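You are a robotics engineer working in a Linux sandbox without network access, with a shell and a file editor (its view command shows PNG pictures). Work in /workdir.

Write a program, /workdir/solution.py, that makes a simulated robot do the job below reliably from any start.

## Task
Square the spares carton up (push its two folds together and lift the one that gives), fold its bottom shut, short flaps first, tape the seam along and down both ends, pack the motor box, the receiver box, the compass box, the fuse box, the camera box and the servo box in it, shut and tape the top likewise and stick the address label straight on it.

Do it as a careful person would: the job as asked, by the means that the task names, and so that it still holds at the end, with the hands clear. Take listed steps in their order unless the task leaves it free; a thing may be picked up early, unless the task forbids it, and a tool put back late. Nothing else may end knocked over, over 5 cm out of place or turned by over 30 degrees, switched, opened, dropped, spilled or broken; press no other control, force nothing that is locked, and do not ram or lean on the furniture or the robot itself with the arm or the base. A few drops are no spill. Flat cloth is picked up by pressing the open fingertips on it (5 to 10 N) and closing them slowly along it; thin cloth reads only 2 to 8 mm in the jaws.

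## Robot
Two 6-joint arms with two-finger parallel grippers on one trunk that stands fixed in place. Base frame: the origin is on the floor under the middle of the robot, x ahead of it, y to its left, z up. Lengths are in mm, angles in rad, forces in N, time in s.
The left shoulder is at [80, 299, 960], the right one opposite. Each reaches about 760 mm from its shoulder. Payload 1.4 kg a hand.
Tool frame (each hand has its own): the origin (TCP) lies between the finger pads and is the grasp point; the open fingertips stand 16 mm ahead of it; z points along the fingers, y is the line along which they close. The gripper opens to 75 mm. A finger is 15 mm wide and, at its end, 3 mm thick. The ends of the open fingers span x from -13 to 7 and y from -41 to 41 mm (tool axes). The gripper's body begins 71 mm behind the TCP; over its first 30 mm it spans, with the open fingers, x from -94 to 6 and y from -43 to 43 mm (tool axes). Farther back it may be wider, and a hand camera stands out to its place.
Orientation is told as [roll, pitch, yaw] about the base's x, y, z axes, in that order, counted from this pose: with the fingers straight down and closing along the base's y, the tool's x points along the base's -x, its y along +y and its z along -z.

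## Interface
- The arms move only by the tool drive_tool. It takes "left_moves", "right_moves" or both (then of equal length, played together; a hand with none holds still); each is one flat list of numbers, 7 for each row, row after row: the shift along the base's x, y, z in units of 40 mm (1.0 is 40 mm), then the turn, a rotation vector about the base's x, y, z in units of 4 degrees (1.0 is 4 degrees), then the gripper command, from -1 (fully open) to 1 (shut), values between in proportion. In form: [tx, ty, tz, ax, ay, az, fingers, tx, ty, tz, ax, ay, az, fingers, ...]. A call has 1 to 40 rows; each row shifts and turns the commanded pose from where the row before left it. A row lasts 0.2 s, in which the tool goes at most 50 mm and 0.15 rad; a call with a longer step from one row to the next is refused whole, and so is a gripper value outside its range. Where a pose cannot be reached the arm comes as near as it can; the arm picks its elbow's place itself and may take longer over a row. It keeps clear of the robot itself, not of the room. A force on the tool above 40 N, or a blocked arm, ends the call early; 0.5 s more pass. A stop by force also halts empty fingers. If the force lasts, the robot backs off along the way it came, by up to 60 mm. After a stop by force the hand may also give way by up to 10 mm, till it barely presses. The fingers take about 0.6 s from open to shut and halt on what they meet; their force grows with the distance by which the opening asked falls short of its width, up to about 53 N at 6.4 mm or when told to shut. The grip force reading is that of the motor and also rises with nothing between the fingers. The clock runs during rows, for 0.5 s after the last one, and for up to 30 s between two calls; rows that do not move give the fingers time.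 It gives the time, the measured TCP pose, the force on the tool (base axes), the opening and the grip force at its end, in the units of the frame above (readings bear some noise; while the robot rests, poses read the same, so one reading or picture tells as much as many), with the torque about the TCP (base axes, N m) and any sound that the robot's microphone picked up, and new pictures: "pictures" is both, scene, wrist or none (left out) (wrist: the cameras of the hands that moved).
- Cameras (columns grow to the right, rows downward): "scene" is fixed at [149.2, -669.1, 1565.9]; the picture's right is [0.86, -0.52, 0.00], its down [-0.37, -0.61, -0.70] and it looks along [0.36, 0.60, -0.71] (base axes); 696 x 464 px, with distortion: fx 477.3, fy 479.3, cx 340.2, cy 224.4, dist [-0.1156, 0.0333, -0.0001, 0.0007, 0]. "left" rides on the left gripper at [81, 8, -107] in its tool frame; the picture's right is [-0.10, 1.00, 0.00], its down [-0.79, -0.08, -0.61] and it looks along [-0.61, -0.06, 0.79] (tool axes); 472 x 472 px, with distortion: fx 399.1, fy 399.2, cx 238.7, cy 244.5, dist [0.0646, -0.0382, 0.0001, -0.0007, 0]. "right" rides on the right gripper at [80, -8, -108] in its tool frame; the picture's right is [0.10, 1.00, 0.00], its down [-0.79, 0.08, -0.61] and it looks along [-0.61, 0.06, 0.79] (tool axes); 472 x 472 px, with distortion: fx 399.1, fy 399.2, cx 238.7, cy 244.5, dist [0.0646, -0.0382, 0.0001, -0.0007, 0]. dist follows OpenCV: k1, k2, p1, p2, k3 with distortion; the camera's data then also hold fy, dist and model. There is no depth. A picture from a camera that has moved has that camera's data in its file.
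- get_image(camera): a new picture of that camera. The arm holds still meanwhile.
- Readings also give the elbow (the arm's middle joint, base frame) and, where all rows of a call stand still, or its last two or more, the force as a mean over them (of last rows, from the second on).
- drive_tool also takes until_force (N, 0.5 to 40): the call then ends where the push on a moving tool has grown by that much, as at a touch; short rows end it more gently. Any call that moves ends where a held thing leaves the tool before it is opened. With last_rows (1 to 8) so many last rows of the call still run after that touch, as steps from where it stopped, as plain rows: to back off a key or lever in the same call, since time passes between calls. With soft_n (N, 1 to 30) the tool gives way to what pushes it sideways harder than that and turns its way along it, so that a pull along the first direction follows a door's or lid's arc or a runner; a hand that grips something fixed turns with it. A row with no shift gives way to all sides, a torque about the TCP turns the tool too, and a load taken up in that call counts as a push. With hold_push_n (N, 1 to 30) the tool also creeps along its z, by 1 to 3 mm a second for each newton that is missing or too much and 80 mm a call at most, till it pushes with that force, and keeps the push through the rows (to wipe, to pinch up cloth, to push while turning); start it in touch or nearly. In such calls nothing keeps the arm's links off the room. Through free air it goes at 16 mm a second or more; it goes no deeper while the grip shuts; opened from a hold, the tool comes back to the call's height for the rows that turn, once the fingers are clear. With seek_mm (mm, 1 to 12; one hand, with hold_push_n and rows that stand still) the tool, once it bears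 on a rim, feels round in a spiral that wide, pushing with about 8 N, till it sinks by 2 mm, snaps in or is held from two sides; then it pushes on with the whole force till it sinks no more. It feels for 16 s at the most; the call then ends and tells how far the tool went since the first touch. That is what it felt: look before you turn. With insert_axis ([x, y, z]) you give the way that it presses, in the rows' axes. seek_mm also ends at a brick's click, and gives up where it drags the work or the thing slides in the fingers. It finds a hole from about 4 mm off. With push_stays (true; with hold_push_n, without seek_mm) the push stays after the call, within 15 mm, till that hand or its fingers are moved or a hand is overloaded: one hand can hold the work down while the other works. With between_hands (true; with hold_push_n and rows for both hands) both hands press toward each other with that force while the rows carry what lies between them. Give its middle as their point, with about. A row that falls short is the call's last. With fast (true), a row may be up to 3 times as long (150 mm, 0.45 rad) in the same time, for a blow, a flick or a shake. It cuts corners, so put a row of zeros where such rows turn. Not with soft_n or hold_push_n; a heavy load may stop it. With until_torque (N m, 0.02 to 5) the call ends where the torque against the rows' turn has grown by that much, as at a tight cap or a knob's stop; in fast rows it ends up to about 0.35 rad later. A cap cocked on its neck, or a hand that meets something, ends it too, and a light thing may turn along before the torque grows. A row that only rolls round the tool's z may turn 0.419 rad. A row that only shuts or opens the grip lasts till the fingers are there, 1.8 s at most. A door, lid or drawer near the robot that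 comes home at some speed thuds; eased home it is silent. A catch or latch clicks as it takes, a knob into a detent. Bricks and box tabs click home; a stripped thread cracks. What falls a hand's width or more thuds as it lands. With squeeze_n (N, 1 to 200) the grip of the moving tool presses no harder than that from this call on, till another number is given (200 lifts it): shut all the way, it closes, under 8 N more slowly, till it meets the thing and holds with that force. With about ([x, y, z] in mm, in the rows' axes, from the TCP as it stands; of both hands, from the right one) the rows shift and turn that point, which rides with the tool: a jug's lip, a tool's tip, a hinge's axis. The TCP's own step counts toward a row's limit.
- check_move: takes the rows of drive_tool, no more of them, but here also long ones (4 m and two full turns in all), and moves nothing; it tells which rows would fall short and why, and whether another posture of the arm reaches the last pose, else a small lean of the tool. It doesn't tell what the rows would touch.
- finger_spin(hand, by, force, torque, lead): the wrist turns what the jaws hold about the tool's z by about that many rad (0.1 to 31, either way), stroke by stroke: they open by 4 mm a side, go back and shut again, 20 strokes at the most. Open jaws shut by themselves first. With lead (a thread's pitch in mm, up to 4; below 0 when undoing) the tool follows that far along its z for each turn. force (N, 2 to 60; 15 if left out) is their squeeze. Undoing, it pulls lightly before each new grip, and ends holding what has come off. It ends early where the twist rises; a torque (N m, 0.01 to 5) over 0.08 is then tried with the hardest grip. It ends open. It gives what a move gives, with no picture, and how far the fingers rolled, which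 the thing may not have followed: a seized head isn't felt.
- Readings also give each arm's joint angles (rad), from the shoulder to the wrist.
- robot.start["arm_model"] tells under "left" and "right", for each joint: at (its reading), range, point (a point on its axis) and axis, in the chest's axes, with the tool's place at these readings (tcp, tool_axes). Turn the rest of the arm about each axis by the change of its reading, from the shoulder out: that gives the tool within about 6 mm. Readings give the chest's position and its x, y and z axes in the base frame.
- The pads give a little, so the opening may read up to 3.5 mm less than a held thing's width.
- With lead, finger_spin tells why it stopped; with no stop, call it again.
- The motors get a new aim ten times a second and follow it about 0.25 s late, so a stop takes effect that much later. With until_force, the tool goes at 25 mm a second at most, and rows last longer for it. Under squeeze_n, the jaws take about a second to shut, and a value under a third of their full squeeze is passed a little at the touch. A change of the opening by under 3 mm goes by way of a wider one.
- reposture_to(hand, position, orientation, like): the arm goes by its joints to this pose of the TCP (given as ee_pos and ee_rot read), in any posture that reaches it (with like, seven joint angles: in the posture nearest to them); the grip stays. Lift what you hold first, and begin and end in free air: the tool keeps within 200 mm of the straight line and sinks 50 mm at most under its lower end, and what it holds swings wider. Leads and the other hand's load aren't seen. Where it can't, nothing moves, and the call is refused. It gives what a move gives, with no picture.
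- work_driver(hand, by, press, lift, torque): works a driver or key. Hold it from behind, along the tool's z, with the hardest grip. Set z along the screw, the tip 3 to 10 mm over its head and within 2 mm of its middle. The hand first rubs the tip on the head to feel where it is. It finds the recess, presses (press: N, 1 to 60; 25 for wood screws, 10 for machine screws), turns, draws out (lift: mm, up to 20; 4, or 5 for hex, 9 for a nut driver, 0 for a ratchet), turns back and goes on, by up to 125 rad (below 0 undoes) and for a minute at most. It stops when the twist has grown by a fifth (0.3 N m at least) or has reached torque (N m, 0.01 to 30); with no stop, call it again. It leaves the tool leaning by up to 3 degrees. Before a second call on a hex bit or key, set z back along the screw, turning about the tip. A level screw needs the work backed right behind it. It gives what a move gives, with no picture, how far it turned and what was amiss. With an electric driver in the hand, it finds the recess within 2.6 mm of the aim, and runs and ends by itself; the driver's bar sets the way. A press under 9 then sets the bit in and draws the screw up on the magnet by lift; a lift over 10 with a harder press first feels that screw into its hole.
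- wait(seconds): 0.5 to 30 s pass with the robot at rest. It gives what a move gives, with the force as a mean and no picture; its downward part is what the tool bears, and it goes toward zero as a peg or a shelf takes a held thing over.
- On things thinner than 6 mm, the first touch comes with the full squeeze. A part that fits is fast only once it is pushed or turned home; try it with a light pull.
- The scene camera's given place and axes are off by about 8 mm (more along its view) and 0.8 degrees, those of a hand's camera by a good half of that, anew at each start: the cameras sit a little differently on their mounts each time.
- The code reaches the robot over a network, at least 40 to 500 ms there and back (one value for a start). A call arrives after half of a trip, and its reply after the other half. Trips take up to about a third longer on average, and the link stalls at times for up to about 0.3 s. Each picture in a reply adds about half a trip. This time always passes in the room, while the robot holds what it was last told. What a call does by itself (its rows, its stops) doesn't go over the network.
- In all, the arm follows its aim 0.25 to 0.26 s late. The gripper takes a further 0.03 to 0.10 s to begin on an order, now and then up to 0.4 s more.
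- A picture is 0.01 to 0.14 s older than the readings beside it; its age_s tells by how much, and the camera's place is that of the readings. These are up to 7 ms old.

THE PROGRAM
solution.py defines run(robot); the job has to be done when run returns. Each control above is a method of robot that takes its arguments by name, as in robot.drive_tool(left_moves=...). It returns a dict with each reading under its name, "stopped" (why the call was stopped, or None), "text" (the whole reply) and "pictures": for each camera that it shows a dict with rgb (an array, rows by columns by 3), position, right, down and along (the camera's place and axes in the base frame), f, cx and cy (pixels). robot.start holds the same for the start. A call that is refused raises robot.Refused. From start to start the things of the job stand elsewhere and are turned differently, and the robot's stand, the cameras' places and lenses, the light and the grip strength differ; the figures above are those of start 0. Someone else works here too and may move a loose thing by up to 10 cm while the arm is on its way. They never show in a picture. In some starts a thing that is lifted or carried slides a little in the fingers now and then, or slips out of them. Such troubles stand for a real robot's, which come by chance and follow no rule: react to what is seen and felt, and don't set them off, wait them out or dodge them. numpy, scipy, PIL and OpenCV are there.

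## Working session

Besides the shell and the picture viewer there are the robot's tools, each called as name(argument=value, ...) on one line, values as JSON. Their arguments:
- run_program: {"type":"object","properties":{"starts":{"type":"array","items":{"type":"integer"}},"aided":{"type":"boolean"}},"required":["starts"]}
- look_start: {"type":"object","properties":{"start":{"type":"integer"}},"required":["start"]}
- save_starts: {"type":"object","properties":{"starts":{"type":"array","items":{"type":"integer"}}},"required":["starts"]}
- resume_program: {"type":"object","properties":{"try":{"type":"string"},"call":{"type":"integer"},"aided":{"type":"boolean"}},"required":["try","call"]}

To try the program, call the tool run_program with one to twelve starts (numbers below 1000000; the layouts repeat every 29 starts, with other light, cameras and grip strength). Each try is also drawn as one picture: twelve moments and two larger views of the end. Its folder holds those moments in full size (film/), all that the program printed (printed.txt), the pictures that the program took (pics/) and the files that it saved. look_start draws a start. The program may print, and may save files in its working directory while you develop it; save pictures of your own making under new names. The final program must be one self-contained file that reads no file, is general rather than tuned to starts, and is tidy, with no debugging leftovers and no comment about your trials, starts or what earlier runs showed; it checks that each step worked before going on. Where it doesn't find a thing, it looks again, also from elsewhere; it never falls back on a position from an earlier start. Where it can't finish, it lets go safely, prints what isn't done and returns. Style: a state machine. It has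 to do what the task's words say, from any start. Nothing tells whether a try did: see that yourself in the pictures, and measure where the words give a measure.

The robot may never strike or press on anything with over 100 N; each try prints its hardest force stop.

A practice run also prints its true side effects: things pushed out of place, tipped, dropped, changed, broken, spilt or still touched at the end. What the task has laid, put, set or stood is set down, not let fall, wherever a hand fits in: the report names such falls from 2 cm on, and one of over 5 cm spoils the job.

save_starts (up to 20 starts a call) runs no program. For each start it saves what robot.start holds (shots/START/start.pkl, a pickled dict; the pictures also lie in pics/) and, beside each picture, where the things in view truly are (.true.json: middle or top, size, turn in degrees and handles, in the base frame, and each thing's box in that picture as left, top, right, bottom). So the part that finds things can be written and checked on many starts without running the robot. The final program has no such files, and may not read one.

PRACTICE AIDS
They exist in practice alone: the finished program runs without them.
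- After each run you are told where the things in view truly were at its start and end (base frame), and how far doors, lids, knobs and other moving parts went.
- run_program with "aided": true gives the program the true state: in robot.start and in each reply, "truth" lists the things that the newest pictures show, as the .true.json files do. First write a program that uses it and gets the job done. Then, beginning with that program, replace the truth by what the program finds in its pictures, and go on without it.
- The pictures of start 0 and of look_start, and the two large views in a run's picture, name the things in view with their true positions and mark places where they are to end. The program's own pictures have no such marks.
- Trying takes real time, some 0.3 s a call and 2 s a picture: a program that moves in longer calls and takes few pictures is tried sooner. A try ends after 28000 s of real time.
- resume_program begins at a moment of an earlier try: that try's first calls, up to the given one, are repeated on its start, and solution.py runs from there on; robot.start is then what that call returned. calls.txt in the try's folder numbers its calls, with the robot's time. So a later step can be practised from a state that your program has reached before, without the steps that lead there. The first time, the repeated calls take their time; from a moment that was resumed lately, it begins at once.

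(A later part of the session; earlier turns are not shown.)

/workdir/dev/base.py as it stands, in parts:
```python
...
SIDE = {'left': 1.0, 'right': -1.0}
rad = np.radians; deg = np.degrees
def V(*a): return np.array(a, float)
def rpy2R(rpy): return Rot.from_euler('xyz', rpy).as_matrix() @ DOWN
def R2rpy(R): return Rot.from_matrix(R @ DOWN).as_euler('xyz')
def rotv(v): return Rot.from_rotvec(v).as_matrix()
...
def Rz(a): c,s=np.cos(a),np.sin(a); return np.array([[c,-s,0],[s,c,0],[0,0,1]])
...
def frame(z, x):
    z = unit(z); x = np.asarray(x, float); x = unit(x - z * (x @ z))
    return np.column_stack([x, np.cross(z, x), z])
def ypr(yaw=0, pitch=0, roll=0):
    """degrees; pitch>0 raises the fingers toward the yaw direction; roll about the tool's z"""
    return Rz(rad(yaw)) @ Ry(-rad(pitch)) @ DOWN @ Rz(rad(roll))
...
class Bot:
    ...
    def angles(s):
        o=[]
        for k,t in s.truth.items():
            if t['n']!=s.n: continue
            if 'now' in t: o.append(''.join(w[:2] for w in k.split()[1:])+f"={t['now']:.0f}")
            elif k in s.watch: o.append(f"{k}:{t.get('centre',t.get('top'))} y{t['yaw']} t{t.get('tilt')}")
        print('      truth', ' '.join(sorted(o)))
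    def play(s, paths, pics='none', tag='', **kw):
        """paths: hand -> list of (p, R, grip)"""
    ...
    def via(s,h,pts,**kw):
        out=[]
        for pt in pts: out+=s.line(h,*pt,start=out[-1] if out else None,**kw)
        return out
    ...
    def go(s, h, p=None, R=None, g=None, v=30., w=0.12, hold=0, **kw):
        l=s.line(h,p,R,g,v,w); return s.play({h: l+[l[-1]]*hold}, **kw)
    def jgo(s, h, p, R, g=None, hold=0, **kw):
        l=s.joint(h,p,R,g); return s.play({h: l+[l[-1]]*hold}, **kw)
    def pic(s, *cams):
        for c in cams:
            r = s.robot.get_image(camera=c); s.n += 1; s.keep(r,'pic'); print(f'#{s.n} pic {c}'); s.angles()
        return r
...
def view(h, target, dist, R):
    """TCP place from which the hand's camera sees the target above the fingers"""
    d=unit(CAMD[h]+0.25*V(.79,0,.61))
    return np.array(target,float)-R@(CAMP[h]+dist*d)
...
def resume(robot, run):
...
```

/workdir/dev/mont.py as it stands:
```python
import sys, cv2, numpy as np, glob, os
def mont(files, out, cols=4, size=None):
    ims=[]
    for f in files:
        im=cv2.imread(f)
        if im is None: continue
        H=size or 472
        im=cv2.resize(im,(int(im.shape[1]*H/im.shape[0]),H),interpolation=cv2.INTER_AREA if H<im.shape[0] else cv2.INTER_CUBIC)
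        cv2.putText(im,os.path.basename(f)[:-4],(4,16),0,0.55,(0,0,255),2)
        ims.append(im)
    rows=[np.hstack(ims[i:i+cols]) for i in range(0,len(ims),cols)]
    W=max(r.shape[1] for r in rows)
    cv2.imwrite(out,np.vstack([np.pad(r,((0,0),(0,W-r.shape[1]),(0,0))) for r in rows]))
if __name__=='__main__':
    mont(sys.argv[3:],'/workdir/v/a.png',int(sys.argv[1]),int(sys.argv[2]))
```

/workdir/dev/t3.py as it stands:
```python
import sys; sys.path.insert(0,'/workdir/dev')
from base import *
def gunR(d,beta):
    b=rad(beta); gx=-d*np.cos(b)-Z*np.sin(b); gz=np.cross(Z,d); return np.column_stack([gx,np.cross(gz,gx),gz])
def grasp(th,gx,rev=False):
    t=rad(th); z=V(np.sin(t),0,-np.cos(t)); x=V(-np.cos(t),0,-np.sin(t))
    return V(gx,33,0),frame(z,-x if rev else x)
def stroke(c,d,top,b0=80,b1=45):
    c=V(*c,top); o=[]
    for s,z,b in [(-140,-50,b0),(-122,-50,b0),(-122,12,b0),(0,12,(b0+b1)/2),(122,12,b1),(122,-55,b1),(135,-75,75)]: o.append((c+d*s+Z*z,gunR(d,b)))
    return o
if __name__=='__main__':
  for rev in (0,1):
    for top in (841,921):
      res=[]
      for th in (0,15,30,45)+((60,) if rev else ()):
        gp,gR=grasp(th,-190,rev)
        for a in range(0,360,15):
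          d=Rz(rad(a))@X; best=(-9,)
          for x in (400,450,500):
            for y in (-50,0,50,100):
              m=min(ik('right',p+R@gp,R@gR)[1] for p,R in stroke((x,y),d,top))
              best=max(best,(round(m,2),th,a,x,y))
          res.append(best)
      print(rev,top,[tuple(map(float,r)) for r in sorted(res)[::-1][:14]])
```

View /workdir/runs/011_start0/film.png

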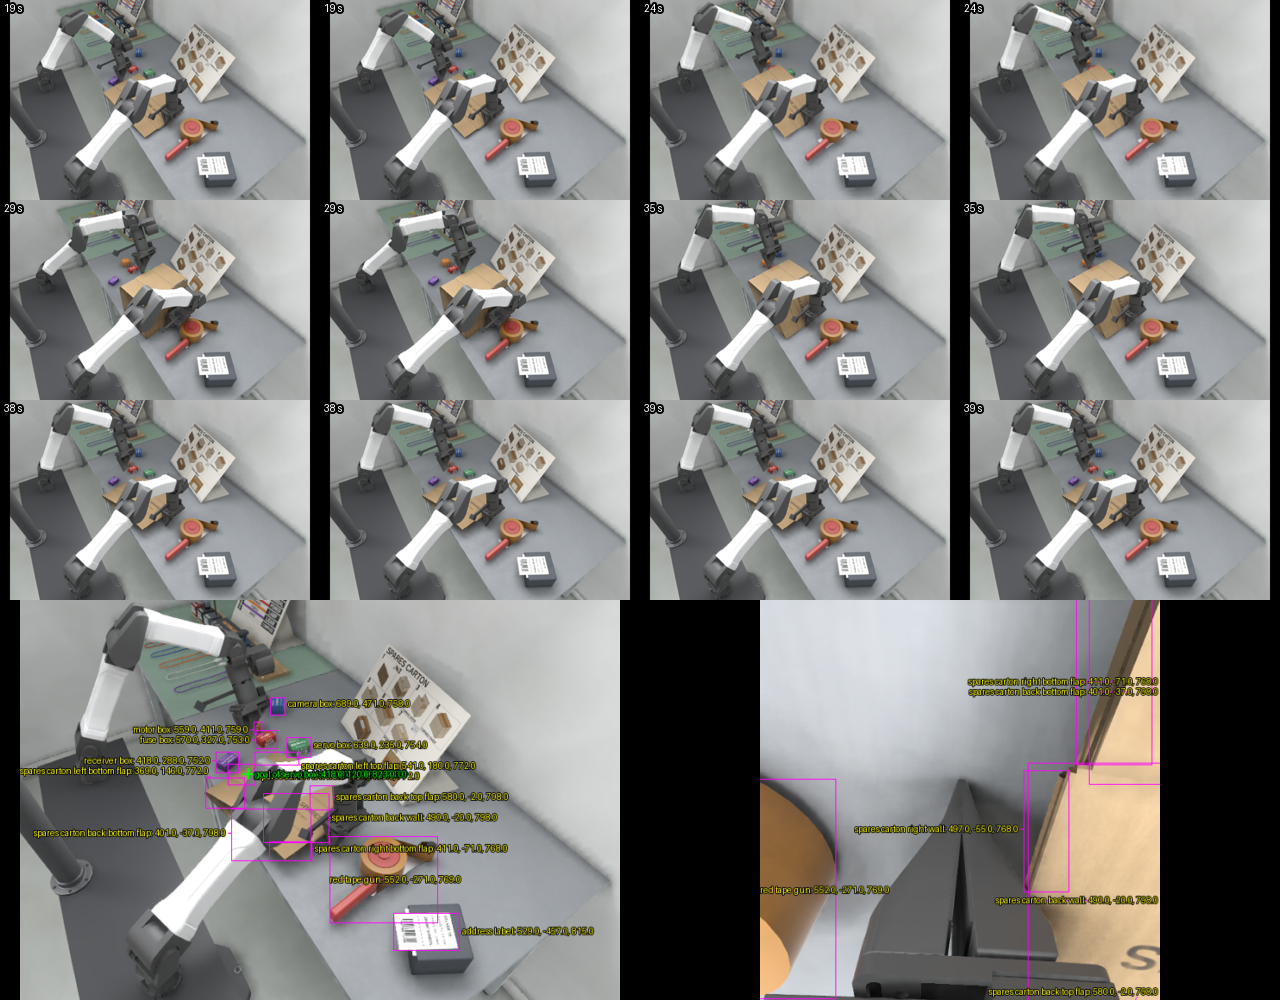

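```bash
cd /workdir; cut -c1-300 runs/011_start0/printed.txt
```

```text
resumed at 14 19.7 19.7 [array([0. , 0.2, 0.1]), array([-0.3, -0.1,  0.1])]
#15  t=21.8 | L p=[446.8 230.  804.2] e=[-3.1 22.7 -9.6] eR=[4.4 0.8 0.7] F=[-1.7  5.6 -1.3] w=0.0 g=40.2 | R p=[ 511.1 -143.8  757.2] e=[  4.4 -32.3   3.1] eR=[-6.  -0.5 -0.8] F=[ 4.  -4.6  2.7] w=0.0 g=36.3 
      truth C:[466.0, 120.0, 770.0] y-80.0 t11 babofl=0 batofl=0 bawa=170 frbofl=0 lebofl=0 letofl=0 lewa=10 ribofl=0
#16  t=24.0 | L p=[447.8 219.1 859.3] e=[ -5.3  29.5 -10.8] eR=[5.1 1.1 0.7] F=[-1.3  6.7  0.2] w=0.0 g=40.7 | R p=[ 511.4 -144.6  756.9] e=[  3.5 -25.9   3.2] eR=[-4.6 -0.4 -0.6] F=[ 1.  -3.8  1.2] w=0.0 g=36.8 
      truth C:[466.0, 114.0, 809.0] y-80.0 t19 babofl=0 batofl=0 bawa=170 frbofl=0 lebofl=0 letofl=0 lewa=10 ribofl=0
#17  t=26.6 | L p=[464.9 131.7 942.6] e=[-1.1 14.3 -2. ] eR=[ 2.6 -0.3  0.6] F=[-2.4  2.9  0.7] w=0.0 g=40.3 | R p=[ 512.4 -148.9  757. ] e=[  3.3 -19.1   2.7] eR=[-3.7 -0.8 -0.3] F=[ 2.4 -2.5  1.4] w=0.0 g=36.4 
      truth C:[475.0, 70.0, 837.0] y-80.0 t57 babofl=0 batofl=0 bawa=123 frbofl=0 lebofl=0 letofl=0 lewa=57 ribofl=0
  !! unreachable left 9 [482.09  16.05 968.39] (array([-0.43,  1.1 ,  0.25,  1.54, -0.36, -0.64]), np.float64(-0.039975425219116685))
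#18  t=29.1 | L p=[483.3  21.3 976.7] e=[1.2 5.2 8.3] eR=[-0.5 -1.   0.2] F=[-2.1  2.2  1.1] w=0.0 g=40.5 | R p=[ 513.  -156.5  756.2] e=[ 2.2 -9.4  2.6] eR=[-2.  -0.7 -0.1] F=[-0.6 -1.1 -1.7] w=0.0 g=36.3 
      truth C:[485.0, 14.0, 853.0] y-76.0 t88 babofl=0 bawa=92 lebofl=0 letofl=0 lewa=88 ribofl=0 ritofl=0 riwa=88
  !! unreachable left 2 [481.48  20.91 976.6 ] (array([-0.42,  1.09,  0.24,  1.56, -0.36, -0.64]), np.float64(-0.03999999999999886))
#19  t=30.5 | L p=[482.6  22.2 977.9] e=[1.1 1.3 1.3] eR=[-0.3 -0.6 -0. ] F=[1.4 0.5 1.6] w=0.0 g=40.1 | R p=[ 514.5 -159.2  756.5] e=[ 1.3 -3.1  5.2] eR=[-0.3 -0.5 -0.2] F=[ 4.5 -0.5  2.1] w=0.0 g=36.6 
      truth C:[484.0, 14.0, 853.0] y-79.0 t88 babofl=0 bawa=92 lebofl=0 letofl=0 lewa=88 ribofl=0 ritofl=0 riwa=88
  !! unreachable left 0 [481.76  27.78 977.37] (array([-0.41,  1.01,  0.39,  1.49, -0.36, -0.62]), np.float64(-0.024845166969281535))
#20  t=32.0 | L p=[476.2  58.9 972.6] e=[-0.4  1.  -1.6] eR=[ 0.3 -0.1  0.1] F=[2.  1.3 1.6] w=0.0 g=40.8 | R p=[ 513.2 -155.6  756.6] e=[ 0.4 -1.6  4.4] eR=[ 0.7 -0.2 -0.2] F=[ 0.5 -2.3  3.3] w=0.0 g=36.7 
      truth C:[480.0, 32.0, 851.0] y-79.0 t78 babofl=0 bawa=102 lebofl=0 letofl=0 lewa=78 ribofl=0 ritofl=0 riwa=78
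#21  t=33.6 | L p=[469.2  96.5 960.7] e=[-1.2  2.1 -3.5] eR=[0.7 0.5 0.1] F=[1.  0.7 1.3] w=0.0 g=40.6 | R p=[ 513.5 -153.9  757.1] e=[ 1.1 -2.2  4.3] eR=[ 0.2 -0.3 -0.1] F=[ 0.3 -1.3  2.8] w=0.0 g=36.4 
      truth C:[476.0, 50.0, 845.0] y-79.0 t68 babofl=0 bawa=112 lebofl=0 letofl=0 lewa=68 ribofl=0 ritofl=0 riwa=68
#22  t=35.2 | L p=[464.8 131.1 944.1] e=[ 0.3  2.5 -3.9] eR=[0.6 0.5 0.1] F=[0.9 0.4 0.1] w=0.0 g=40.7 | R p=[ 512.5 -152.3  756.9] e=[ 0.5 -2.9  3.9] eR=[ 0.  -0.4  0.2] F=[-2.4 -1.8 -0.2] w=0.0 g=36.6 
      truth C:[474.0, 67.0, 836.0] y-79.0 t58 babofl=0 batofl=0 bawa=122 frbofl=0 lebofl=0 letofl=0 lewa=58 ribofl=0
#23  t=36.9 | L p=[459.7 159.6 922.7] e=[ 0.5 -0.  -3.3] eR=[ 0.3  0.3 -0. ] F=[ 1.3 -0.4  1.4] w=0.0 g=40.8 | R p=[ 512.5 -149.8  757.2] e=[ 0.7 -2.1  4.3] eR=[ 0.1 -0.3  0.4] F=[-1.8 -0.8  0.5] w=0.0 g=36.6 
      truth C:[461.0, 128.0, 742.0] y-79.0 t0 babofl=0 batofl=0 bawa=161 frbofl=0 lebofl=0 letofl=0 lewa=19 ribofl=0
#24  t=38.5 | L p=[454.2 185.6 897.1] e=[-0.5 -0.7 -1.8] eR=[0.1 0.3 0. ] F=[ 1.9 -0.4  0.1] w=0.0 g=40.9 | R p=[ 512.5 -149.8  757.2] e=[ 0.7 -2.1  4.3] eR=[ 0.1 -0.3  0.4] F=[-1.8 -1.6  0.5] w=0.0 g=36.3 
      truth babofl=0 batofl=0 bawa=161 lebofl=0 letofl=0 lewa=19 ribofl=0 riwa=19
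```

```bash
cd /workdir; cat > solution.py <<'E'
import sys; sys.path.insert(0,'/workdir/dev')
from base import *
def run(robot):
    b=resume(robot,'011')
    c=V(461,128,740); a=rad(-79); u=V(np.cos(a),np.sin(a),0); v=np.cross(Z,u)
    def at(s,z,tilt,fw=0):
        R=frame(-Z*np.cos(rad(tilt))+u*np.sin(rad(tilt))+v*fw,-v)
        return (c+u*s+Z*z-16*R[:,2],R,1)
    def rt(th,off=0):
        t=rad(th); r=140; o=6+off
        return at(110+r*np.cos(t)+o*np.sin(t),3+r*np.sin(t)-o*np.cos(t),np.interp(th,[20,60,90,130],[-50,-45,-25,0]))
    def re(th):
        t=rad(th); return at(110+160*np.cos(t)-4,160*np.sin(t)-8,-35)
    b.play({'left':b.via('left',[at(-125,120,50),at(-116,0,50)]),'right':b.via('right',[at(285,25,-35)])})
    b.play({'right':b.via('right',[re(t) for t in range(19,80,5)]+[rt(80),rt(90)])}); b.angles()
    for mx in (110,125,140):
        b.play({'right':b.via('right',[rt(t) for t in range(90,mx+1,5)]+[rt(mx)]*2)},pics='scene')
        for lo in range(mx-15,60,-15):
            b.play({'right':b.via('right',[rt(lo+10),rt(lo+5),rt(lo)])}); b.angles()
        if mx==110: b.play({'left':b.via('left',[at(-116,4,70)])})
    b.play({'right':b.via('right',[re(t) for t in range(65,15,-5)])},pics='both')
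E
```

```text
(no output)
```

resume_program(try="011_start0", call=24, aided=true)

```text
start 0: the program ran to its end; ended at 62 s after 19 calls; force stops 0; side effects: spares receiver is still touched; picture: runs/012_start0/film.png
truly, at the start (base frame, mm): spares carton middle [465.0, 122.0, 742.0], turned -81.0 degrees; motor box middle [559.0, 411.0, 759.0], turned -7.0 degrees; spares carton inside top [421.0, 115.0, 823.0], turned -81.0 degrees; receiver box middle [473.0, 306.0, 752.0], turned -152.0 degrees; compass box middle [708.0, 99.0, 754.0], turned 151.0 degrees; fuse box middle [570.0, 327.0, 753.0], turned 9.0 degrees; camera box middle [689.0, 471.0, 758.0], turned 60.0 degrees; servo box middle [639.0, 235.0, 754.0], turned -5.0 degrees; address label middle [529.0, -457.0, 815.0], turned -121.0 degrees; spares carton back bottom flap middle [401.0, -51.0, 751.0], turned to 0.0 degrees (shut 90.0, open 0.0); spares carton right bottom flap middle [410.0, -80.0, 745.0], turned to -0.0 degrees (shut 90.0, open 0.0); spares carton left bottom flap middle [374.0, 137.0, 748.0], turned to 0.0 degrees (shut 90.0, open 0.0); spares carton left wall middle [460.0, 151.0, 748.0], turned to 2.0 degrees (shut 90.0, open 0.0); spares carton front bottom flap middle [375.0, 107.0, 742.0], turned to 0.0 degrees (shut 90.0, open 0.0); spares carton left top flap middle [547.0, 166.0, 748.0], turned to 0.0 degrees (shut 90.0, open 0.0); spares carton back wall middle [491.0, -36.0, 751.0], turned to 178.0 degrees (shut 90.0, open 0.0)
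truly, at the end (base frame, mm): motor box middle [559.0, 411.0, 759.0], turned -7.0 degrees; spares carton inside top [414.0, 142.0, 823.0], turned -79.0 degrees; receiver box middle [419.0, 287.0, 752.0], turned -155.0 degrees; compass box middle [708.0, 99.0, 754.0], turned 151.0 degrees; fuse box middle [570.0, 327.0, 753.0], turned 9.0 degrees; camera box middle [689.0, 471.0, 758.0], turned 60.0 degrees; servo box middle [639.0, 235.0, 754.0], turned -5.0 degrees; address label middle [529.0, -457.0, 815.0], turned -121.0 degrees; spares carton left wall middle [449.0, 191.0, 785.0], turned to 29.8 degrees (shut 90.0, open 0.0); spares carton right wall middle [492.0, -27.0, 782.0], turned to 29.8 degrees (shut 90.0, open 0.0); spares carton left top flap middle [535.0, 208.0, 785.0], turned to 0.0 degrees (shut 90.0, open 0.0); spares carton left bottom flap middle [364.0, 174.0, 785.0], turned to 0.0 degrees (shut 90.0, open 0.0); spares carton right bottom flap middle [407.0, -43.0, 782.0], turned to 0.4 degrees (shut 90.0, open 0.0); spares carton back wall middle [484.0, 14.0, 825.0], turned to 150.2 degrees (shut 90.0, open 0.0); spares carton front top flap middle [547.0, 168.0, 742.0], turned to 0.0 degrees (shut 90.0, open 0.0); spares carton front bottom flap middle [368.0, 133.0, 742.0], turned to 0.0 degrees (shut 90.0, open 0.0)
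truly, parts that move: spares carton back bottom flap turns from 90 (shut) to 0 (open) degrees: 0 at the start, 0 to 0 on the way, 0 at the end; spares carton right bottom flap turns from 90 (shut) to 0 (open) degrees: -0 at the start, -0 to 0.4 on the way, 0.4 at the end; spares carton left bottom flap turns from 90 (shut) to 0 (open) degrees: 0 at the start, 0 to 0 on the way, 0 at the end; spares carton left wall turns from 90 (shut) to 0 (open) degrees: 2 at the start, 2 to 88.4 on the way, 29.8 at the end; spares carton front bottom flap turns from 90 (shut) to 0 (open) degrees: 0 at the start, 0 to 0 on the way, 0 at the end; spares carton left top flap turns from 90 (shut) to 0 (open) degrees: 0 at the start, 0 to 0 on the way, 0 at the end; spares carton back wall turns from 90 (shut) to 0 (open) degrees: 178 at the start, 91.6 to 178 on the way, 150.2 at the end; spares carton back top flap turns from 90 (shut) to 0 (open) degrees: 0 at the start, 0 to 0 on the way, 0 at the end
 , 0.56]), np.float64(-0.9903385006264921))
#38  t=55.3 | R p=[486.2 -19.8 893.1] e=[  18.4 -113.    16. ] eR=[29.5  5.1  0.1] F=[-0.4 -2.5  0.3] w=0.0 g=36.2 right hand out of reach, approached as far as the arm can: row 1 (row 1: the arm can't take that pose from this posture; short by 25.0 mm and 0.105 rad)
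      truth babofl=0 batofl=0 bawa=115 lebofl=0 letofl=0 lewa=65 ribofl=0 ritofl=0 riwa=65
  !! unreachable right 3 [469.96  81.92 883.15] (array([0.68, 1.29, 0.24, 1.56, 0.1 , 0.49]), np.float64(-0.7609524962918897))
#39  t=56.1 | R p=[485.2 -18.3 890.2] e=[ 10.6 -76.4  -2. ] eR=[19.4  3.3 -0.1] F=[ 0.  -3.5  1.1] w=0.0 g=36.6 right hand out of reach, approached as far as the arm can: row 1 (row 1: the arm can't take that pose from this posture; short by 23.0 mm and 0.105 rad)
      truth babofl=0 batofl=0 bawa=113 lebofl=0 letofl=0 lewa=67 ribofl=0 ritofl=0 riwa=67
  !! unreachable right 2 [477.    45.67 895.19] (array([0.58, 1.26, 0.24, 1.53, 0.25, 0.41]), np.float64(-0.4800527944013083))
#40  t=56.9 | R p=[484.  -16.1 890. ] e=[  2.1 -36.4  -7.8] eR=[ 9.3  1.3 -0.1] F=[ 1.4 -2.8 -0.5] w=0.0 g=36.7 right hand out of reach, approached as far as the arm can: row 1 (row 1: the arm can't take that pose from this posture; short by 19.0 mm and 0.087 rad)
      truth babofl=0 batofl=0 bawa=111 lebofl=0 letofl=0 lewa=69 ribofl=0 ritofl=0 riwa=69
  !! unreachable right 0 [484.42   7.49 897.5 ] (array([0.47, 1.26, 0.24, 1.51, 0.42, 0.31]), np.float64(-0.23866203127567928))
#41  t=57.6 | R p=[481.4 -15.2 885.5] e=[-8.   2.7 -7.9] eR=[-1.   0.2 -0.1] F=[ 1.  -1.9 -1. ] w=0.0 g=36.2 right hand out of reach, approached as far as the arm can: row 1 (row 1: the arm can't take that pose from this posture; short by 24.0 mm and 0.105 rad)
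      truth babofl=0 batofl=0 bawa=109 lebofl=0 letofl=0 lewa=71 ribofl=0 ritofl=0 riwa=71
  !! unreachable right 0 [491.76 -30.25 889.78] (array([0.36, 1.3 , 0.24, 1.49, 0.6 , 0.2 ]), np.float64(-0.04975455263713684))
#42  t=59.0 | R p=[491.6 -45.9 878.4] e=[-4.7  7.9 -0.9] eR=[0.4 0.4 0.4] F=[ 5.3  0.4 -0.6] w=0.0 g=36.6 
      truth babofl=0 bawa=126 frtofl=0 lebofl=0 letofl=0 lewa=54 ribofl=0 ritofl=0 riwa=54
  !! unreachable right 0 [495.88 -51.44 890.12] (array([0.32, 1.3 , 0.24, 1.52, 0.61, 0.15]), np.float64(-0.040821894557145695))
#43  t=61.6 | R p=[ 509.2 -120.9  807.9] e=[-2.5 11.7  8.1] eR=[ 0.8 -0.   0.6] F=[ 0.5  0.8 -0.3] w=0.0 g=36.1 
      truth bawa=150 frbofl=0 frtofl=0 lebofl=0 letofl=0 lewa=30 ribofl=0 riwa=30
```

```bash
cd /workdir; cat >> dev/base.py <<'E'
import builtins
_out=[None]
def print(*a,**k):
    if _out[0] is None: _out[0]=open('log.txt','w') if '/runs/' in __import__('os').getcwd() else __import__('sys').stdout
    k['flush']=True; builtins.print(*a,**k,file=_out[0])
class Fake:
    """follows commands exactly; for checking reach offline"""
    class Refused(Exception): pass
    def __init__(s,start):
        s.start=start; s.r=dict(start); s.P={h:(V(*start[h+'_ee_pos']),rpy2R(start[h+'_ee_rot'])) for h in SIDE}
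    def drive_tool(s,pictures='none',**k):
        for h in SIDE:
            rows=np.array(k.get(h+'_moves',[])).reshape(-1,7)
            for r in rows:
                assert np.linalg.norm(r[:3])*40<=50 and np.linalg.norm(rad(r[3:6]*4))<=.15, r
                s.P[h]=(s.P[h][0]+r[:3]*40,rotv(rad(r[3:6]*4))@s.P[h][1])
            s.r[h+'_ee_pos']=s.P[h][0]; s.r[h+'_ee_rot']=R2rpy(s.P[h][1])
        s.r['clock']=round(s.r['clock']+.7+.2*max(len(k.get(h+'_moves',[])) for h in SIDE)/7,1)
        return dict(s.r,stopped=None,text='',pictures={})
    def wait(s,seconds): return s.drive_tool()
    def get_image(s,camera): return dict(stopped=None,text='',pictures={})
E
cat > dev/dry.py <<'E'
import sys,os,glob; sys.path[:0]=['/workdir/dev','/workdir']
import base; from base import *
os.makedirs('/tmp/dry',exist_ok=True); os.chdir('/tmp/dry')
if len(sys.argv)>2:
    L=pickle.load(open(glob.glob(f'/workdir/runs/{sys.argv[1]}*/log.pkl')[0],'rb')); st=[r for r in L if r['n']==int(sys.argv[2])][-1]; st=dict(st,pictures={})
else: st=pickle.load(open(f'/workdir/shots/{sys.argv[1]}/start.pkl','rb')); st['truth']=__import__('json').load(open(f'/workdir/shots/{sys.argv[1]}/pics/000_scene.true.json'))['things']
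Bot.show=lambda *a,**k:None; Bot.angles=lambda s:None
import solution
f=Fake(st); solution.run(f); print('clock',f.r['clock'])
E
sed -i 's/def at(s,z,tilt,fw=0)/def at(s,z,tilt,fw=0.6)/' solution.py; sed -i 's/at(-125,120,50),at(-116,0,50)/at(-125,120,40,0),at(-116,0,40,0)/; s/at(-116,4,70)/at(-116,2,60,0)/' solution.py; python3 dev/dry.py 011 24
```

```text
resumed at 24 38.5 38.5 [array([0., 0., 0.]), array([0., 0., 0.])]
clock 73.2
```

resume_program(try="011_start0", call=24, aided=true)

```text
start 0: the program ran to its end; ended at 71 s after 19 calls; force stops 0; side effects: spares receiver is still touched; picture: runs/013_start0/film.png
truly, at the start (base frame, mm): spares carton middle [465.0, 122.0, 742.0], turned -81.0 degrees; motor box middle [559.0, 411.0, 759.0], turned -7.0 degrees; spares carton inside top [421.0, 115.0, 823.0], turned -81.0 degrees; receiver box middle [473.0, 306.0, 752.0], turned -152.0 degrees; compass box middle [708.0, 99.0, 754.0], turned 151.0 degrees; fuse box middle [570.0, 327.0, 753.0], turned 9.0 degrees; camera box middle [689.0, 471.0, 758.0], turned 60.0 degrees; servo box middle [639.0, 235.0, 754.0], turned -5.0 degrees; address label middle [529.0, -457.0, 815.0], turned -121.0 degrees; spares carton back bottom flap middle [401.0, -51.0, 751.0], turned to 0.0 degrees (shut 90.0, open 0.0); spares carton right bottom flap middle [410.0, -80.0, 745.0], turned to -0.0 degrees (shut 90.0, open 0.0); spares carton left bottom flap middle [374.0, 137.0, 748.0], turned to 0.0 degrees (shut 90.0, open 0.0); spares carton left wall middle [460.0, 151.0, 748.0], turned to 2.0 degrees (shut 90.0, open 0.0); spares carton front bottom flap middle [375.0, 107.0, 742.0], turned to 0.0 degrees (shut 90.0,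 open 0.0); spares carton left top flap middle [547.0, 166.0, 748.0], turned to 0.0 degrees (shut 90.0, open 0.0); spares carton back wall middle [491.0, -36.0, 751.0], turned to 178.0 degrees (shut 90.0, open 0.0)
truly, at the end (base frame, mm): spares carton middle [466.0, 121.0, 742.0], turned -79.0 degrees; motor box middle [559.0, 411.0, 759.0], turned -7.0 degrees; spares carton inside top [422.0, 112.0, 823.0], turned -79.0 degrees; compass box middle [708.0, 99.0, 754.0], turned 151.0 degrees; fuse box middle [570.0, 327.0, 753.0], turned 9.0 degrees; camera box middle [689.0, 471.0, 758.0], turned 60.0 degrees; servo box middle [639.0, 235.0, 754.0], turned -5.0 degrees; address label middle [529.0, -457.0, 815.0], turned -121.0 degrees; spares carton left wall middle [448.0, 214.0, 822.0], turned to 78.1 degrees (shut 90.0, open 0.0); spares carton left top flap middle [534.0, 230.0, 822.0], turned to 1.1 degrees (shut 90.0, open 0.0); spares carton left bottom flap middle [362.0, 198.0, 822.0], turned to 0.0 degrees (shut 90.0, open 0.0); spares carton right wall middle [490.0, -5.0, 822.0], turned to 78.1 degrees (shut 90.0, open 0.0); spares carton right bottom flap middle [404.0, -21.0, 821.0], turned to 0.4 degrees (shut 90.0, open 0.0); red tape gun middle [552.0, -271.0, 769.0], turned 10.0 degrees; spares carton right top flap middle [576.0, 12.0, 821.0], turned to 0.0 degrees (shut 90.0, open 0.0); spares carton front top flap middle [555.0, 138.0, 742.0], turned to 0.0 degrees (shut 90.0, open 0.0)
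truly, parts that move: spares carton back bottom flap turns from 90 (shut) to 0 (open) degrees: 0 at the start, 0 to 0 on the way, 0 at the end; spares carton right bottom flap turns from 90 (shut) to 0 (open) degrees: -0 at the start, -0 to 0.4 on the way, 0.4 at the end; spares carton left bottom flap turns from 90 (shut) to 0 (open) degrees: 0 at the start, 0 to 0 on the way, 0 at the end; spares carton left wall turns from 90 (shut) to 0 (open) degrees: 2 at the start, 2 to 135 on the way, 78.1 at the end; spares carton front bottom flap turns from 90 (shut) to 0 (open) degrees: 0 at the start, 0 to 0 on the way, 0 at the end; spares carton left top flap turns from 90 (shut) to 0 (open) degrees: 0 at the start, 0 to 1.1 on the way, 1.1 at the end; spares carton back wall turns from 90 (shut) to 0 (open) degrees: 178 at the start, 45 to 178 on the way, 101.8 at the end; spares carton right wall turns from 90 (shut) to 0 (open) degrees: 19 at the start, 19 to 135 on the way, 78.1 at the end
```

```bash
cd /workdir; cut -c1-200 runs/013_start0/log.txt | sed 's/[a-z]*fl=-\?0 \?//g'
```

```text
resumed at 24 38.5 38.5 [array([0.1, 0. , 0.1]), array([-0.2, -0.3,  0.2])]
#25  t=40.8 | L p=[438.8 253.8 753.6] e=[1.9 1.8 1.3] eR=[ 0.2 -0.4 -0.1] F=[-0.8 -0.1  0.6] w=0.0 g=40.4 | R p=[ 506.2 -161.4  773.8] e=[-2.6 -0.3 -2.4] eR=[-0.5  0.3 -0.1] F=[ 0.7  0.7 -0.8] w=0.0 g
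#26  t=44.5 | R p=[478.3  -2.1 895.9] e=[ 2.1 -9.   0.5] eR=[-1.  -0.6 -1.3] F=[-2.1 -2.6 -0.9] w=0.0 g=36.8 
      truth bawa=98 lewa=82 riwa=82
#27  t=46.5 | R p=[470.   47.5 893.3] e=[ 3.6 -9.5  3.3] eR=[-1.  -0.7 -0.7] F=[-0.1 -2.8  0.5] w=0.0 g=36.4 
      truth C:[463.0, 133.0, 742.0] y-78.0 t0 bawa=77 lewa=103 riwa=103
#28  t=47.7 | R p=[473.8  14.6 892.6] e=[ 0.1 -4.9 -3.1] eR=[-1.5 -0.  -0.8] F=[2.1 1.5 0.5] w=0.0 g=36.4 
      truth C:[462.0, 133.0, 742.0] y-79.0 t0 bawa=90 lewa=90 riwa=90
#29  t=48.9 | R p=[479.8 -22.5 886.2] e=[-1.2 -4.2 -5.3] eR=[-1.3  0.5 -0.7] F=[0.  0.  0.1] w=0.0 g=36.5 
      truth C:[461.0, 133.0, 743.0] y-79.0 t0 bawa=106 lewa=74 riwa=74
#30  t=50.1 | R p=[487.1 -55.5 878.5] e=[-0.9 -1.6  0.9] eR=[-0.8 -0.2 -0. ] F=[ 1.2 -0.1 -0.3] w=0.0 g=35.9 
      truth C:[461.0, 134.0, 742.0] y-79.0 t0 bawa=118 lewa=62 riwa=62
#31  t=51.5 | L p=[438.4 252.2 759.1] e=[ 2.2 -3.3  9.1] eR=[-1.5  0.4  0.4] F=[-2.  -1.3  3.8] w=0.0 g=40.2 
#32  t=54.4 | R p=[463.1  82.5 877.2] e=[ 3.4 -9.2  2.4] eR=[-1.4 -0.6 -0.6] F=[-0.5 -2.9  0.6] w=0.0 g=36.6 
      truth C:[465.0, 122.0, 742.0] y-79.0 t0 bawa=57 lewa=123 riwa=123
#33  t=55.6 | R p=[466.2  54.2 887.6] e=[-0.2 -2.8 -2.4] eR=[-0.7 -0.2 -0.3] F=[ 0.2 -1.4 -0.3] w=0.0 g=36.6 
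      truth C:[463.0, 125.0, 742.0] y-79.0 t0 bawa=70 lewa=110 riwa=110
#34  t=56.8 | R p=[473.7  16.4 893.1] e=[ 0.  -3.1 -2.6] eR=[-0.7  0.2 -0.4] F=[3.3 1.6 0.7] w=0.0 g=36.7 
      truth C:[462.0, 128.0, 742.0] y-80.0 t0 bawa=87 lewa=93 riwa=93
#35  t=58.0 | R p=[479.3 -18.9 888.1] e=[-1.7 -0.6 -3.4] eR=[-0.9  0.5 -0.4] F=[ 2.   0.6 -0.8] w=0.0 g=36.6 
      truth C:[461.0, 130.0, 742.0] y-80.0 t0 bawa=102 lewa=78 riwa=78
#36  t=59.1 | R p=[486.7 -54.8 878.3] e=[-1.3 -0.9  0.7] eR=[-0.6 -0.5 -0.2] F=[1.3 0.1 0.2] w=0.0 g=36.6 
      truth C:[461.0, 130.0, 742.0] y-80.0 t0 bawa=116 lewa=64 riwa=64
#37  t=62.7 | R p=[461.4  98.  862.9] e=[  7.2 -21.9  11.6] eR=[-3.  -1.2 -1.3] F=[-0.4 -4.3  2.6] w=0.0 g=36.6 
      truth C:[468.0, 117.0, 745.0] y-79.0 t2 bawa=45 letofl=1 lewa=135 riwa=135
#38  t=63.9 | R p=[460.3  88.7 871.8] e=[ 0.6 -3.  -3. ] eR=[-1.2 -0.6 -0.3] F=[2.4 2.7 0.4] w=0.0 g=36.4 
      truth C:[466.0, 121.0, 742.0] y-79.0 t0 bawa=52 letofl=1 lewa=128 riwa=128
#39  t=65.1 | R p=[465.3  55.9 887.8] e=[-1.1 -1.1 -2.2] eR=[-0.7 -0.3 -0.3] F=[2.7 1.7 0.9] w=0.0 g=36.1 
      truth C:[466.0, 121.0, 742.0] y-79.0 t0 bawa=67 letofl=1 lewa=113 riwa=113
#40  t=66.4 | R p=[473.   17.5 891.4] e=[-0.7 -2.  -4.3] eR=[-0.6  0.1 -0.4] F=[ 1.4 -0.2  0. ] w=0.0 g=36.7 
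      truth C:[466.0, 121.0, 742.0] y-79.0 t0 bawa=82 letofl=1 lewa=98 riwa=98
#41  t=67.5 | R p=[479.4 -19.  889.3] e=[-1.6 -0.7 -2.2] eR=[-0.5  0.5  0. ] F=[-0.3 -0.6 -0.9] w=0.0 g=36.2 
      truth C:[466.0, 121.0, 742.0] y-79.0 t0 bawa=97 letofl=1 lewa=83 riwa=83
#42  t=68.7 | R p=[487.3 -53.4 880.8] e=[-0.7  0.5  3.2] eR=[-0.3 -0.6 -0.1] F=[-0.3  0.2  1.8] w=0.0 g=36.6 
      truth C:[466.0, 121.0, 742.0] y-79.0 t0 bawa=102 letofl=1 lewa=78 riwa=78
#43  t=71.3 | R p=[ 503.7 -131.5  800.7] e=[0.4 1.4 2.7] eR=[ 0.  -0.2 -0.1] F=[ 1.9 -0.1 -0.5] w=0.0 g=36.6 
      truth C:[466.0, 121.0, 742.0] y-79.0 t0 letofl=1 lewa=78 riwa=78
```

```bash
cd /workdir; cat > solution.py <<'E'
import sys; sys.path.insert(0,'/workdir/dev')
from base import *
from t3 import gunR, grasp
def run(robot):
    b=resume(robot,'013'); b.watch=['red tape gun']
    GR=Rz(rad(10)); Gp=V(552,-271,769)+GR@V(141,-50,0)
    gp,gR=grasp(20,-205); p=Gp+GR@gp; R=GR@gR
    Rl=ypr(-50,25); 
    b.play({'left':b.via('left',[(b.cmd['left'][0]+V(0,40,200),),(view('left',(540,-200,780),400,Rl),Rl)]),
            'right':b.via('right',[(b.cmd['right'][0]+V(0,0,90),),(p-R[:,2]*70,R,-.6)])},pics='both')
    b.go('right',p-Z*3,v=15); b.go('right',g=1,hold=3,pics='both')
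    b.go('right',p+Z*50,v=8,hold=3); b.pic('left')
    T=Rz(rad(70)); R2=T@R
    b.go('right',R=R2,w=.08); b.pic('left')
    b.go('right',p-Z*3,v=8); b.go('right',g=-.6,hold=1); b.go('right',p-R2[:,2]*80,pics='both')
    Gp=p+T@(Gp-p); GR=T@GR
    gp,gR=grasp(20,-180,True); p=Gp+GR@gp; R=GR@gR
    b.jgo('right',p-R[:,2]*80,R,pics='both')
    b.go('right',p-Z*3,v=15); b.go('right',g=1,hold=3,pics='both')
    b.go('right',p+Z*80,v=8,hold=3); b.pic('left')
E
python3 dev/dry.py 013 43
```

```text
resumed at 43 71.3 71.3 [array([0., 0., 0.]), array([0., 0., 0.])]
#48 pic left
#50 pic left
#58 pic left
clock 102.7
```

resume_program(try="013_start0", call=43, aided=true)

```text
start 0: the program ran to its end; ended at 104 s after 15 calls; force stops 0; side effects: spares tape gun is still touched; picture: runs/014_start0/film.png
truly, at the start (base frame, mm): spares carton middle [465.0, 122.0, 742.0], turned -81.0 degrees; motor box middle [559.0, 411.0, 759.0], turned -7.0 degrees; spares carton inside top [421.0, 115.0, 823.0], turned -81.0 degrees; receiver box middle [473.0, 306.0, 752.0], turned -152.0 degrees; compass box middle [708.0, 99.0, 754.0], turned 151.0 degrees; fuse box middle [570.0, 327.0, 753.0], turned 9.0 degrees; camera box middle [689.0, 471.0, 758.0], turned 60.0 degrees; servo box middle [639.0, 235.0, 754.0], turned -5.0 degrees; address label middle [529.0, -457.0, 815.0], turned -121.0 degrees; spares carton back bottom flap middle [401.0, -51.0, 751.0], turned to 0.0 degrees (shut 90.0, open 0.0); spares carton right bottom flap middle [410.0, -80.0, 745.0], turned to -0.0 degrees (shut 90.0, open 0.0); spares carton left bottom flap middle [374.0, 137.0, 748.0], turned to 0.0 degrees (shut 90.0, open 0.0); spares carton left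 wall middle [460.0, 151.0, 748.0], turned to 2.0 degrees (shut 90.0, open 0.0); spares carton front bottom flap middle [375.0, 107.0, 742.0], turned to 0.0 degrees (shut 90.0, open 0.0); spares carton left top flap middle [547.0, 166.0, 748.0], turned to 0.0 degrees (shut 90.0, open 0.0); spares carton back wall middle [491.0, -36.0, 751.0], turned to 178.0 degrees (shut 90.0, open 0.0)
truly, at the end (base frame, mm): motor box middle [559.0, 411.0, 759.0], turned -7.0 degrees; compass box middle [708.0, 99.0, 754.0], turned 151.0 degrees; camera box middle [689.0, 471.0, 758.0], turned 60.0 degrees; address label middle [529.0, -457.0, 815.0], turned -121.0 degrees; red tape gun middle [478.0, -238.0, 827.0], turned 81.0 degrees; spares carton back bottom flap middle [382.0, 71.0, 902.0], turned to 0.0 degrees (shut 90.0, open 0.0); spares carton right bottom flap middle [404.0, -21.0, 821.0], turned to 0.4 degrees (shut 90.0, open 0.0); spares carton back wall middle [472.0, 89.0, 902.0], turned to 101.9 degrees (shut 90.0, open 0.0); spares carton right wall middle [490.0, -5.0, 822.0], turned to 78.1 degrees (shut 90.0, open 0.0); label feeder middle [551.0, -471.0, 777.0], turned -121.0 degrees; spares carton back top flap middle [562.0, 106.0, 902.0], turned to 0.0 degrees (shut 90.0, open 0.0); spares carton right top flap middle [576.0, 12.0, 821.0], turned to 0.0 degrees (shut 90.0, open 0.0); spares carton front bottom flap middle [376.0, 103.0, 742.0], turned to 0.0 degrees (shut 90.0, open 0.0); spares carton left bottom flap middle [362.0, 198.0, 822.0], turned to 0.0 degrees (shut 90.0, open 0.0)
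truly, parts that move: spares carton back bottom flap turns from 90 (shut) to 0 (open) degrees: 0 at the start, 0 to 0 on the way, 0 at the end; spares carton right bottom flap turns from 90 (shut) to 0 (open) degrees: -0 at the start, -0 to 0.4 on the way, 0.4 at the end; spares carton left bottom flap turns from 90 (shut) to 0 (open) degrees: 0 at the start, 0 to 0 on the way, 0 at the end; spares carton left wall turns from 90 (shut) to 0 (open) degrees: 2 at the start, 2 to 135 on the way, 78.1 at the end; spares carton front bottom flap turns from 90 (shut) to 0 (open) degrees: 0 at the start, 0 to 0 on the way, 0 at the end; spares carton left top flap turns from 90 (shut) to 0 (open) degrees: 0 at the start, 0 to 1.1 on the way, 1.1 at the end; spares carton back wall turns from 90 (shut) to 0 (open) degrees: 178 at the start, 45 to 178 on the way, 101.9 at the end; spares carton right wall turns from 90 (shut) to 0 (open) degrees: 19 at the start, 19 to 135 on the way, 78.1 at the end
```

```bash
cd /workdir; cat > dev/lg <<'E'
#!/bin/bash
d=$(ls -d /workdir/runs/${1}* | tail -1); cut -c1-${2:-230} $d/log.txt | sed 's/[a-z]*fl=-\?[01] //g; s/bawa=[0-9]* //; s/riwa=[0-9]*//; s/  */ /g'
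E
chmod +x dev/lg; dev/lg 014; cd runs/014*; python3 ../../dev/mont.py 4 380 p044_left.png p046_right.png p048_left.png p050_left.png p054_right.png p056_right.png p056_left.png p058_left.png
```

```text
resumed at 43 71.3 71.3 [array([0.4, 0. , 0.1]), array([-0.2, -0.2, 0.1])]
#44 t=75.8 | L p=[432.4 -50. 983. ] e=[-2.9 1.5 1.9] eR=[-0.4 -0.2 0.3] F=[ 0.7 -1.2 0.3] w=0.0 g=40.4 | R p=[ 466.3 -302.6 833.5] e=[-2. 0.4 -1.3] eR=[0.3 0.2 0.2] F=[0.4 0.6 0.3] w=60.6 g=0.0 
 truth red tape gun:[552.0, -271.0, 769.0] y10.0 t0 
#45 t=77.5 | R p=[ 489. -300.6 766.4] e=[-2.9 -1.7 0.4] eR=[0.3 0.1 0.3] F=[-0.5 -0.5 0.6] w=60.6 g=0.0 
#46 t=79.2 | R p=[ 489.3 -300.6 766.6] e=[-2.6 -1.7 0.6] eR=[-0. 0.2 0.1] F=[-1.7 0.1 -0.6] w=21.8 g=52.7 
 truth red tape gun:[553.0, -272.0, 769.0] y11.0 t0 
#47 t=81.9 | R p=[ 468.8 -301.6 799. ] e=[-23.1 -2.7 -20. ] eR=[-0.4 5.2 0.1] F=[-0.2 0.4 -5.2] w=21.8 g=52.3 
#48 pic left
 truth red tape gun:[531.0, -273.0, 794.0] y11.0 t5 
#49 t=85.8 | R p=[ 483.4 -307. 808.3] e=[ -8.5 -8.1 -10.7] eR=[-2.6 1.5 0.1] F=[ 0.7 0.3 -4.7] w=21.8 g=53.1 
#50 pic left
 truth red tape gun:[478.0, -237.0, 807.0] y81.0 t3 
#51 t=87.9 | R p=[ 490.5 -301.7 768.3] e=[-1.4 -2.8 2.3] eR=[-0.6 -0.2 0.2] F=[ 0.7 -0.7 -0.1] w=21.8 g=53.3 
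#52 t=89.7 | R p=[ 490.5 -301.8 768.5] e=[-1.4 -2.9 2.5] eR=[-0.7 -0.1 0.2] F=[-0.5 0.3 -0.9] w=59.8 g=0.1 
#53 t=90.8 | R p=[ 484.1 -325.6 840.4] e=[-3.1 0.2 -3.8] eR=[-0.3 0.6 0.1] F=[ 2.5 0. -0.2] w=59.8 g=0.0 
 truth red tape gun:[485.0, -232.0, 769.0] y81.0 t0 
#54 t=96.5 | R p=[ 490.9 -301.2 846.1] e=[-0.6 -0. 1.9] eR=[-0.3 -0.4 0.4] F=[ 0.1 -0.9 0.1] w=59.8 g=0.1 
 truth red tape gun:[485.0, -232.0, 769.0] y81.0 t0 
#55 t=98.3 | R p=[ 496.1 -275. 768.8] e=[-0.2 -0.8 2.8] eR=[-0.2 -0.2 0.1] F=[-1.4 0.2 0.9] w=59.8 g=0.1 
#56 t=100.1 | R p=[ 495.8 -275.2 768. ] e=[-0.5 -1. 2. ] eR=[-0.2 -0.2 0.1] F=[0.1 0.5 1.7] w=21.8 g=52.1 
 truth red tape gun:[485.0, -232.0, 769.0] y81.0 t0 
#57 t=103.6 | R p=[ 488.9 -281. 828.9] e=[ -7.4 -6.8 -20.1] eR=[-2.4 1.9 0.2] F=[ 0.7 1. -4.4] w=21.8 g=52.6 
#58 pic left
 truth red tape gun:[478.0, -238.0, 827.0] y81.0 t3 [ WARN:0@0.038] global loadsave.cpp:275 findDecoder imread_('p056_left.png'): can't open/read file: check file path/integrity
```

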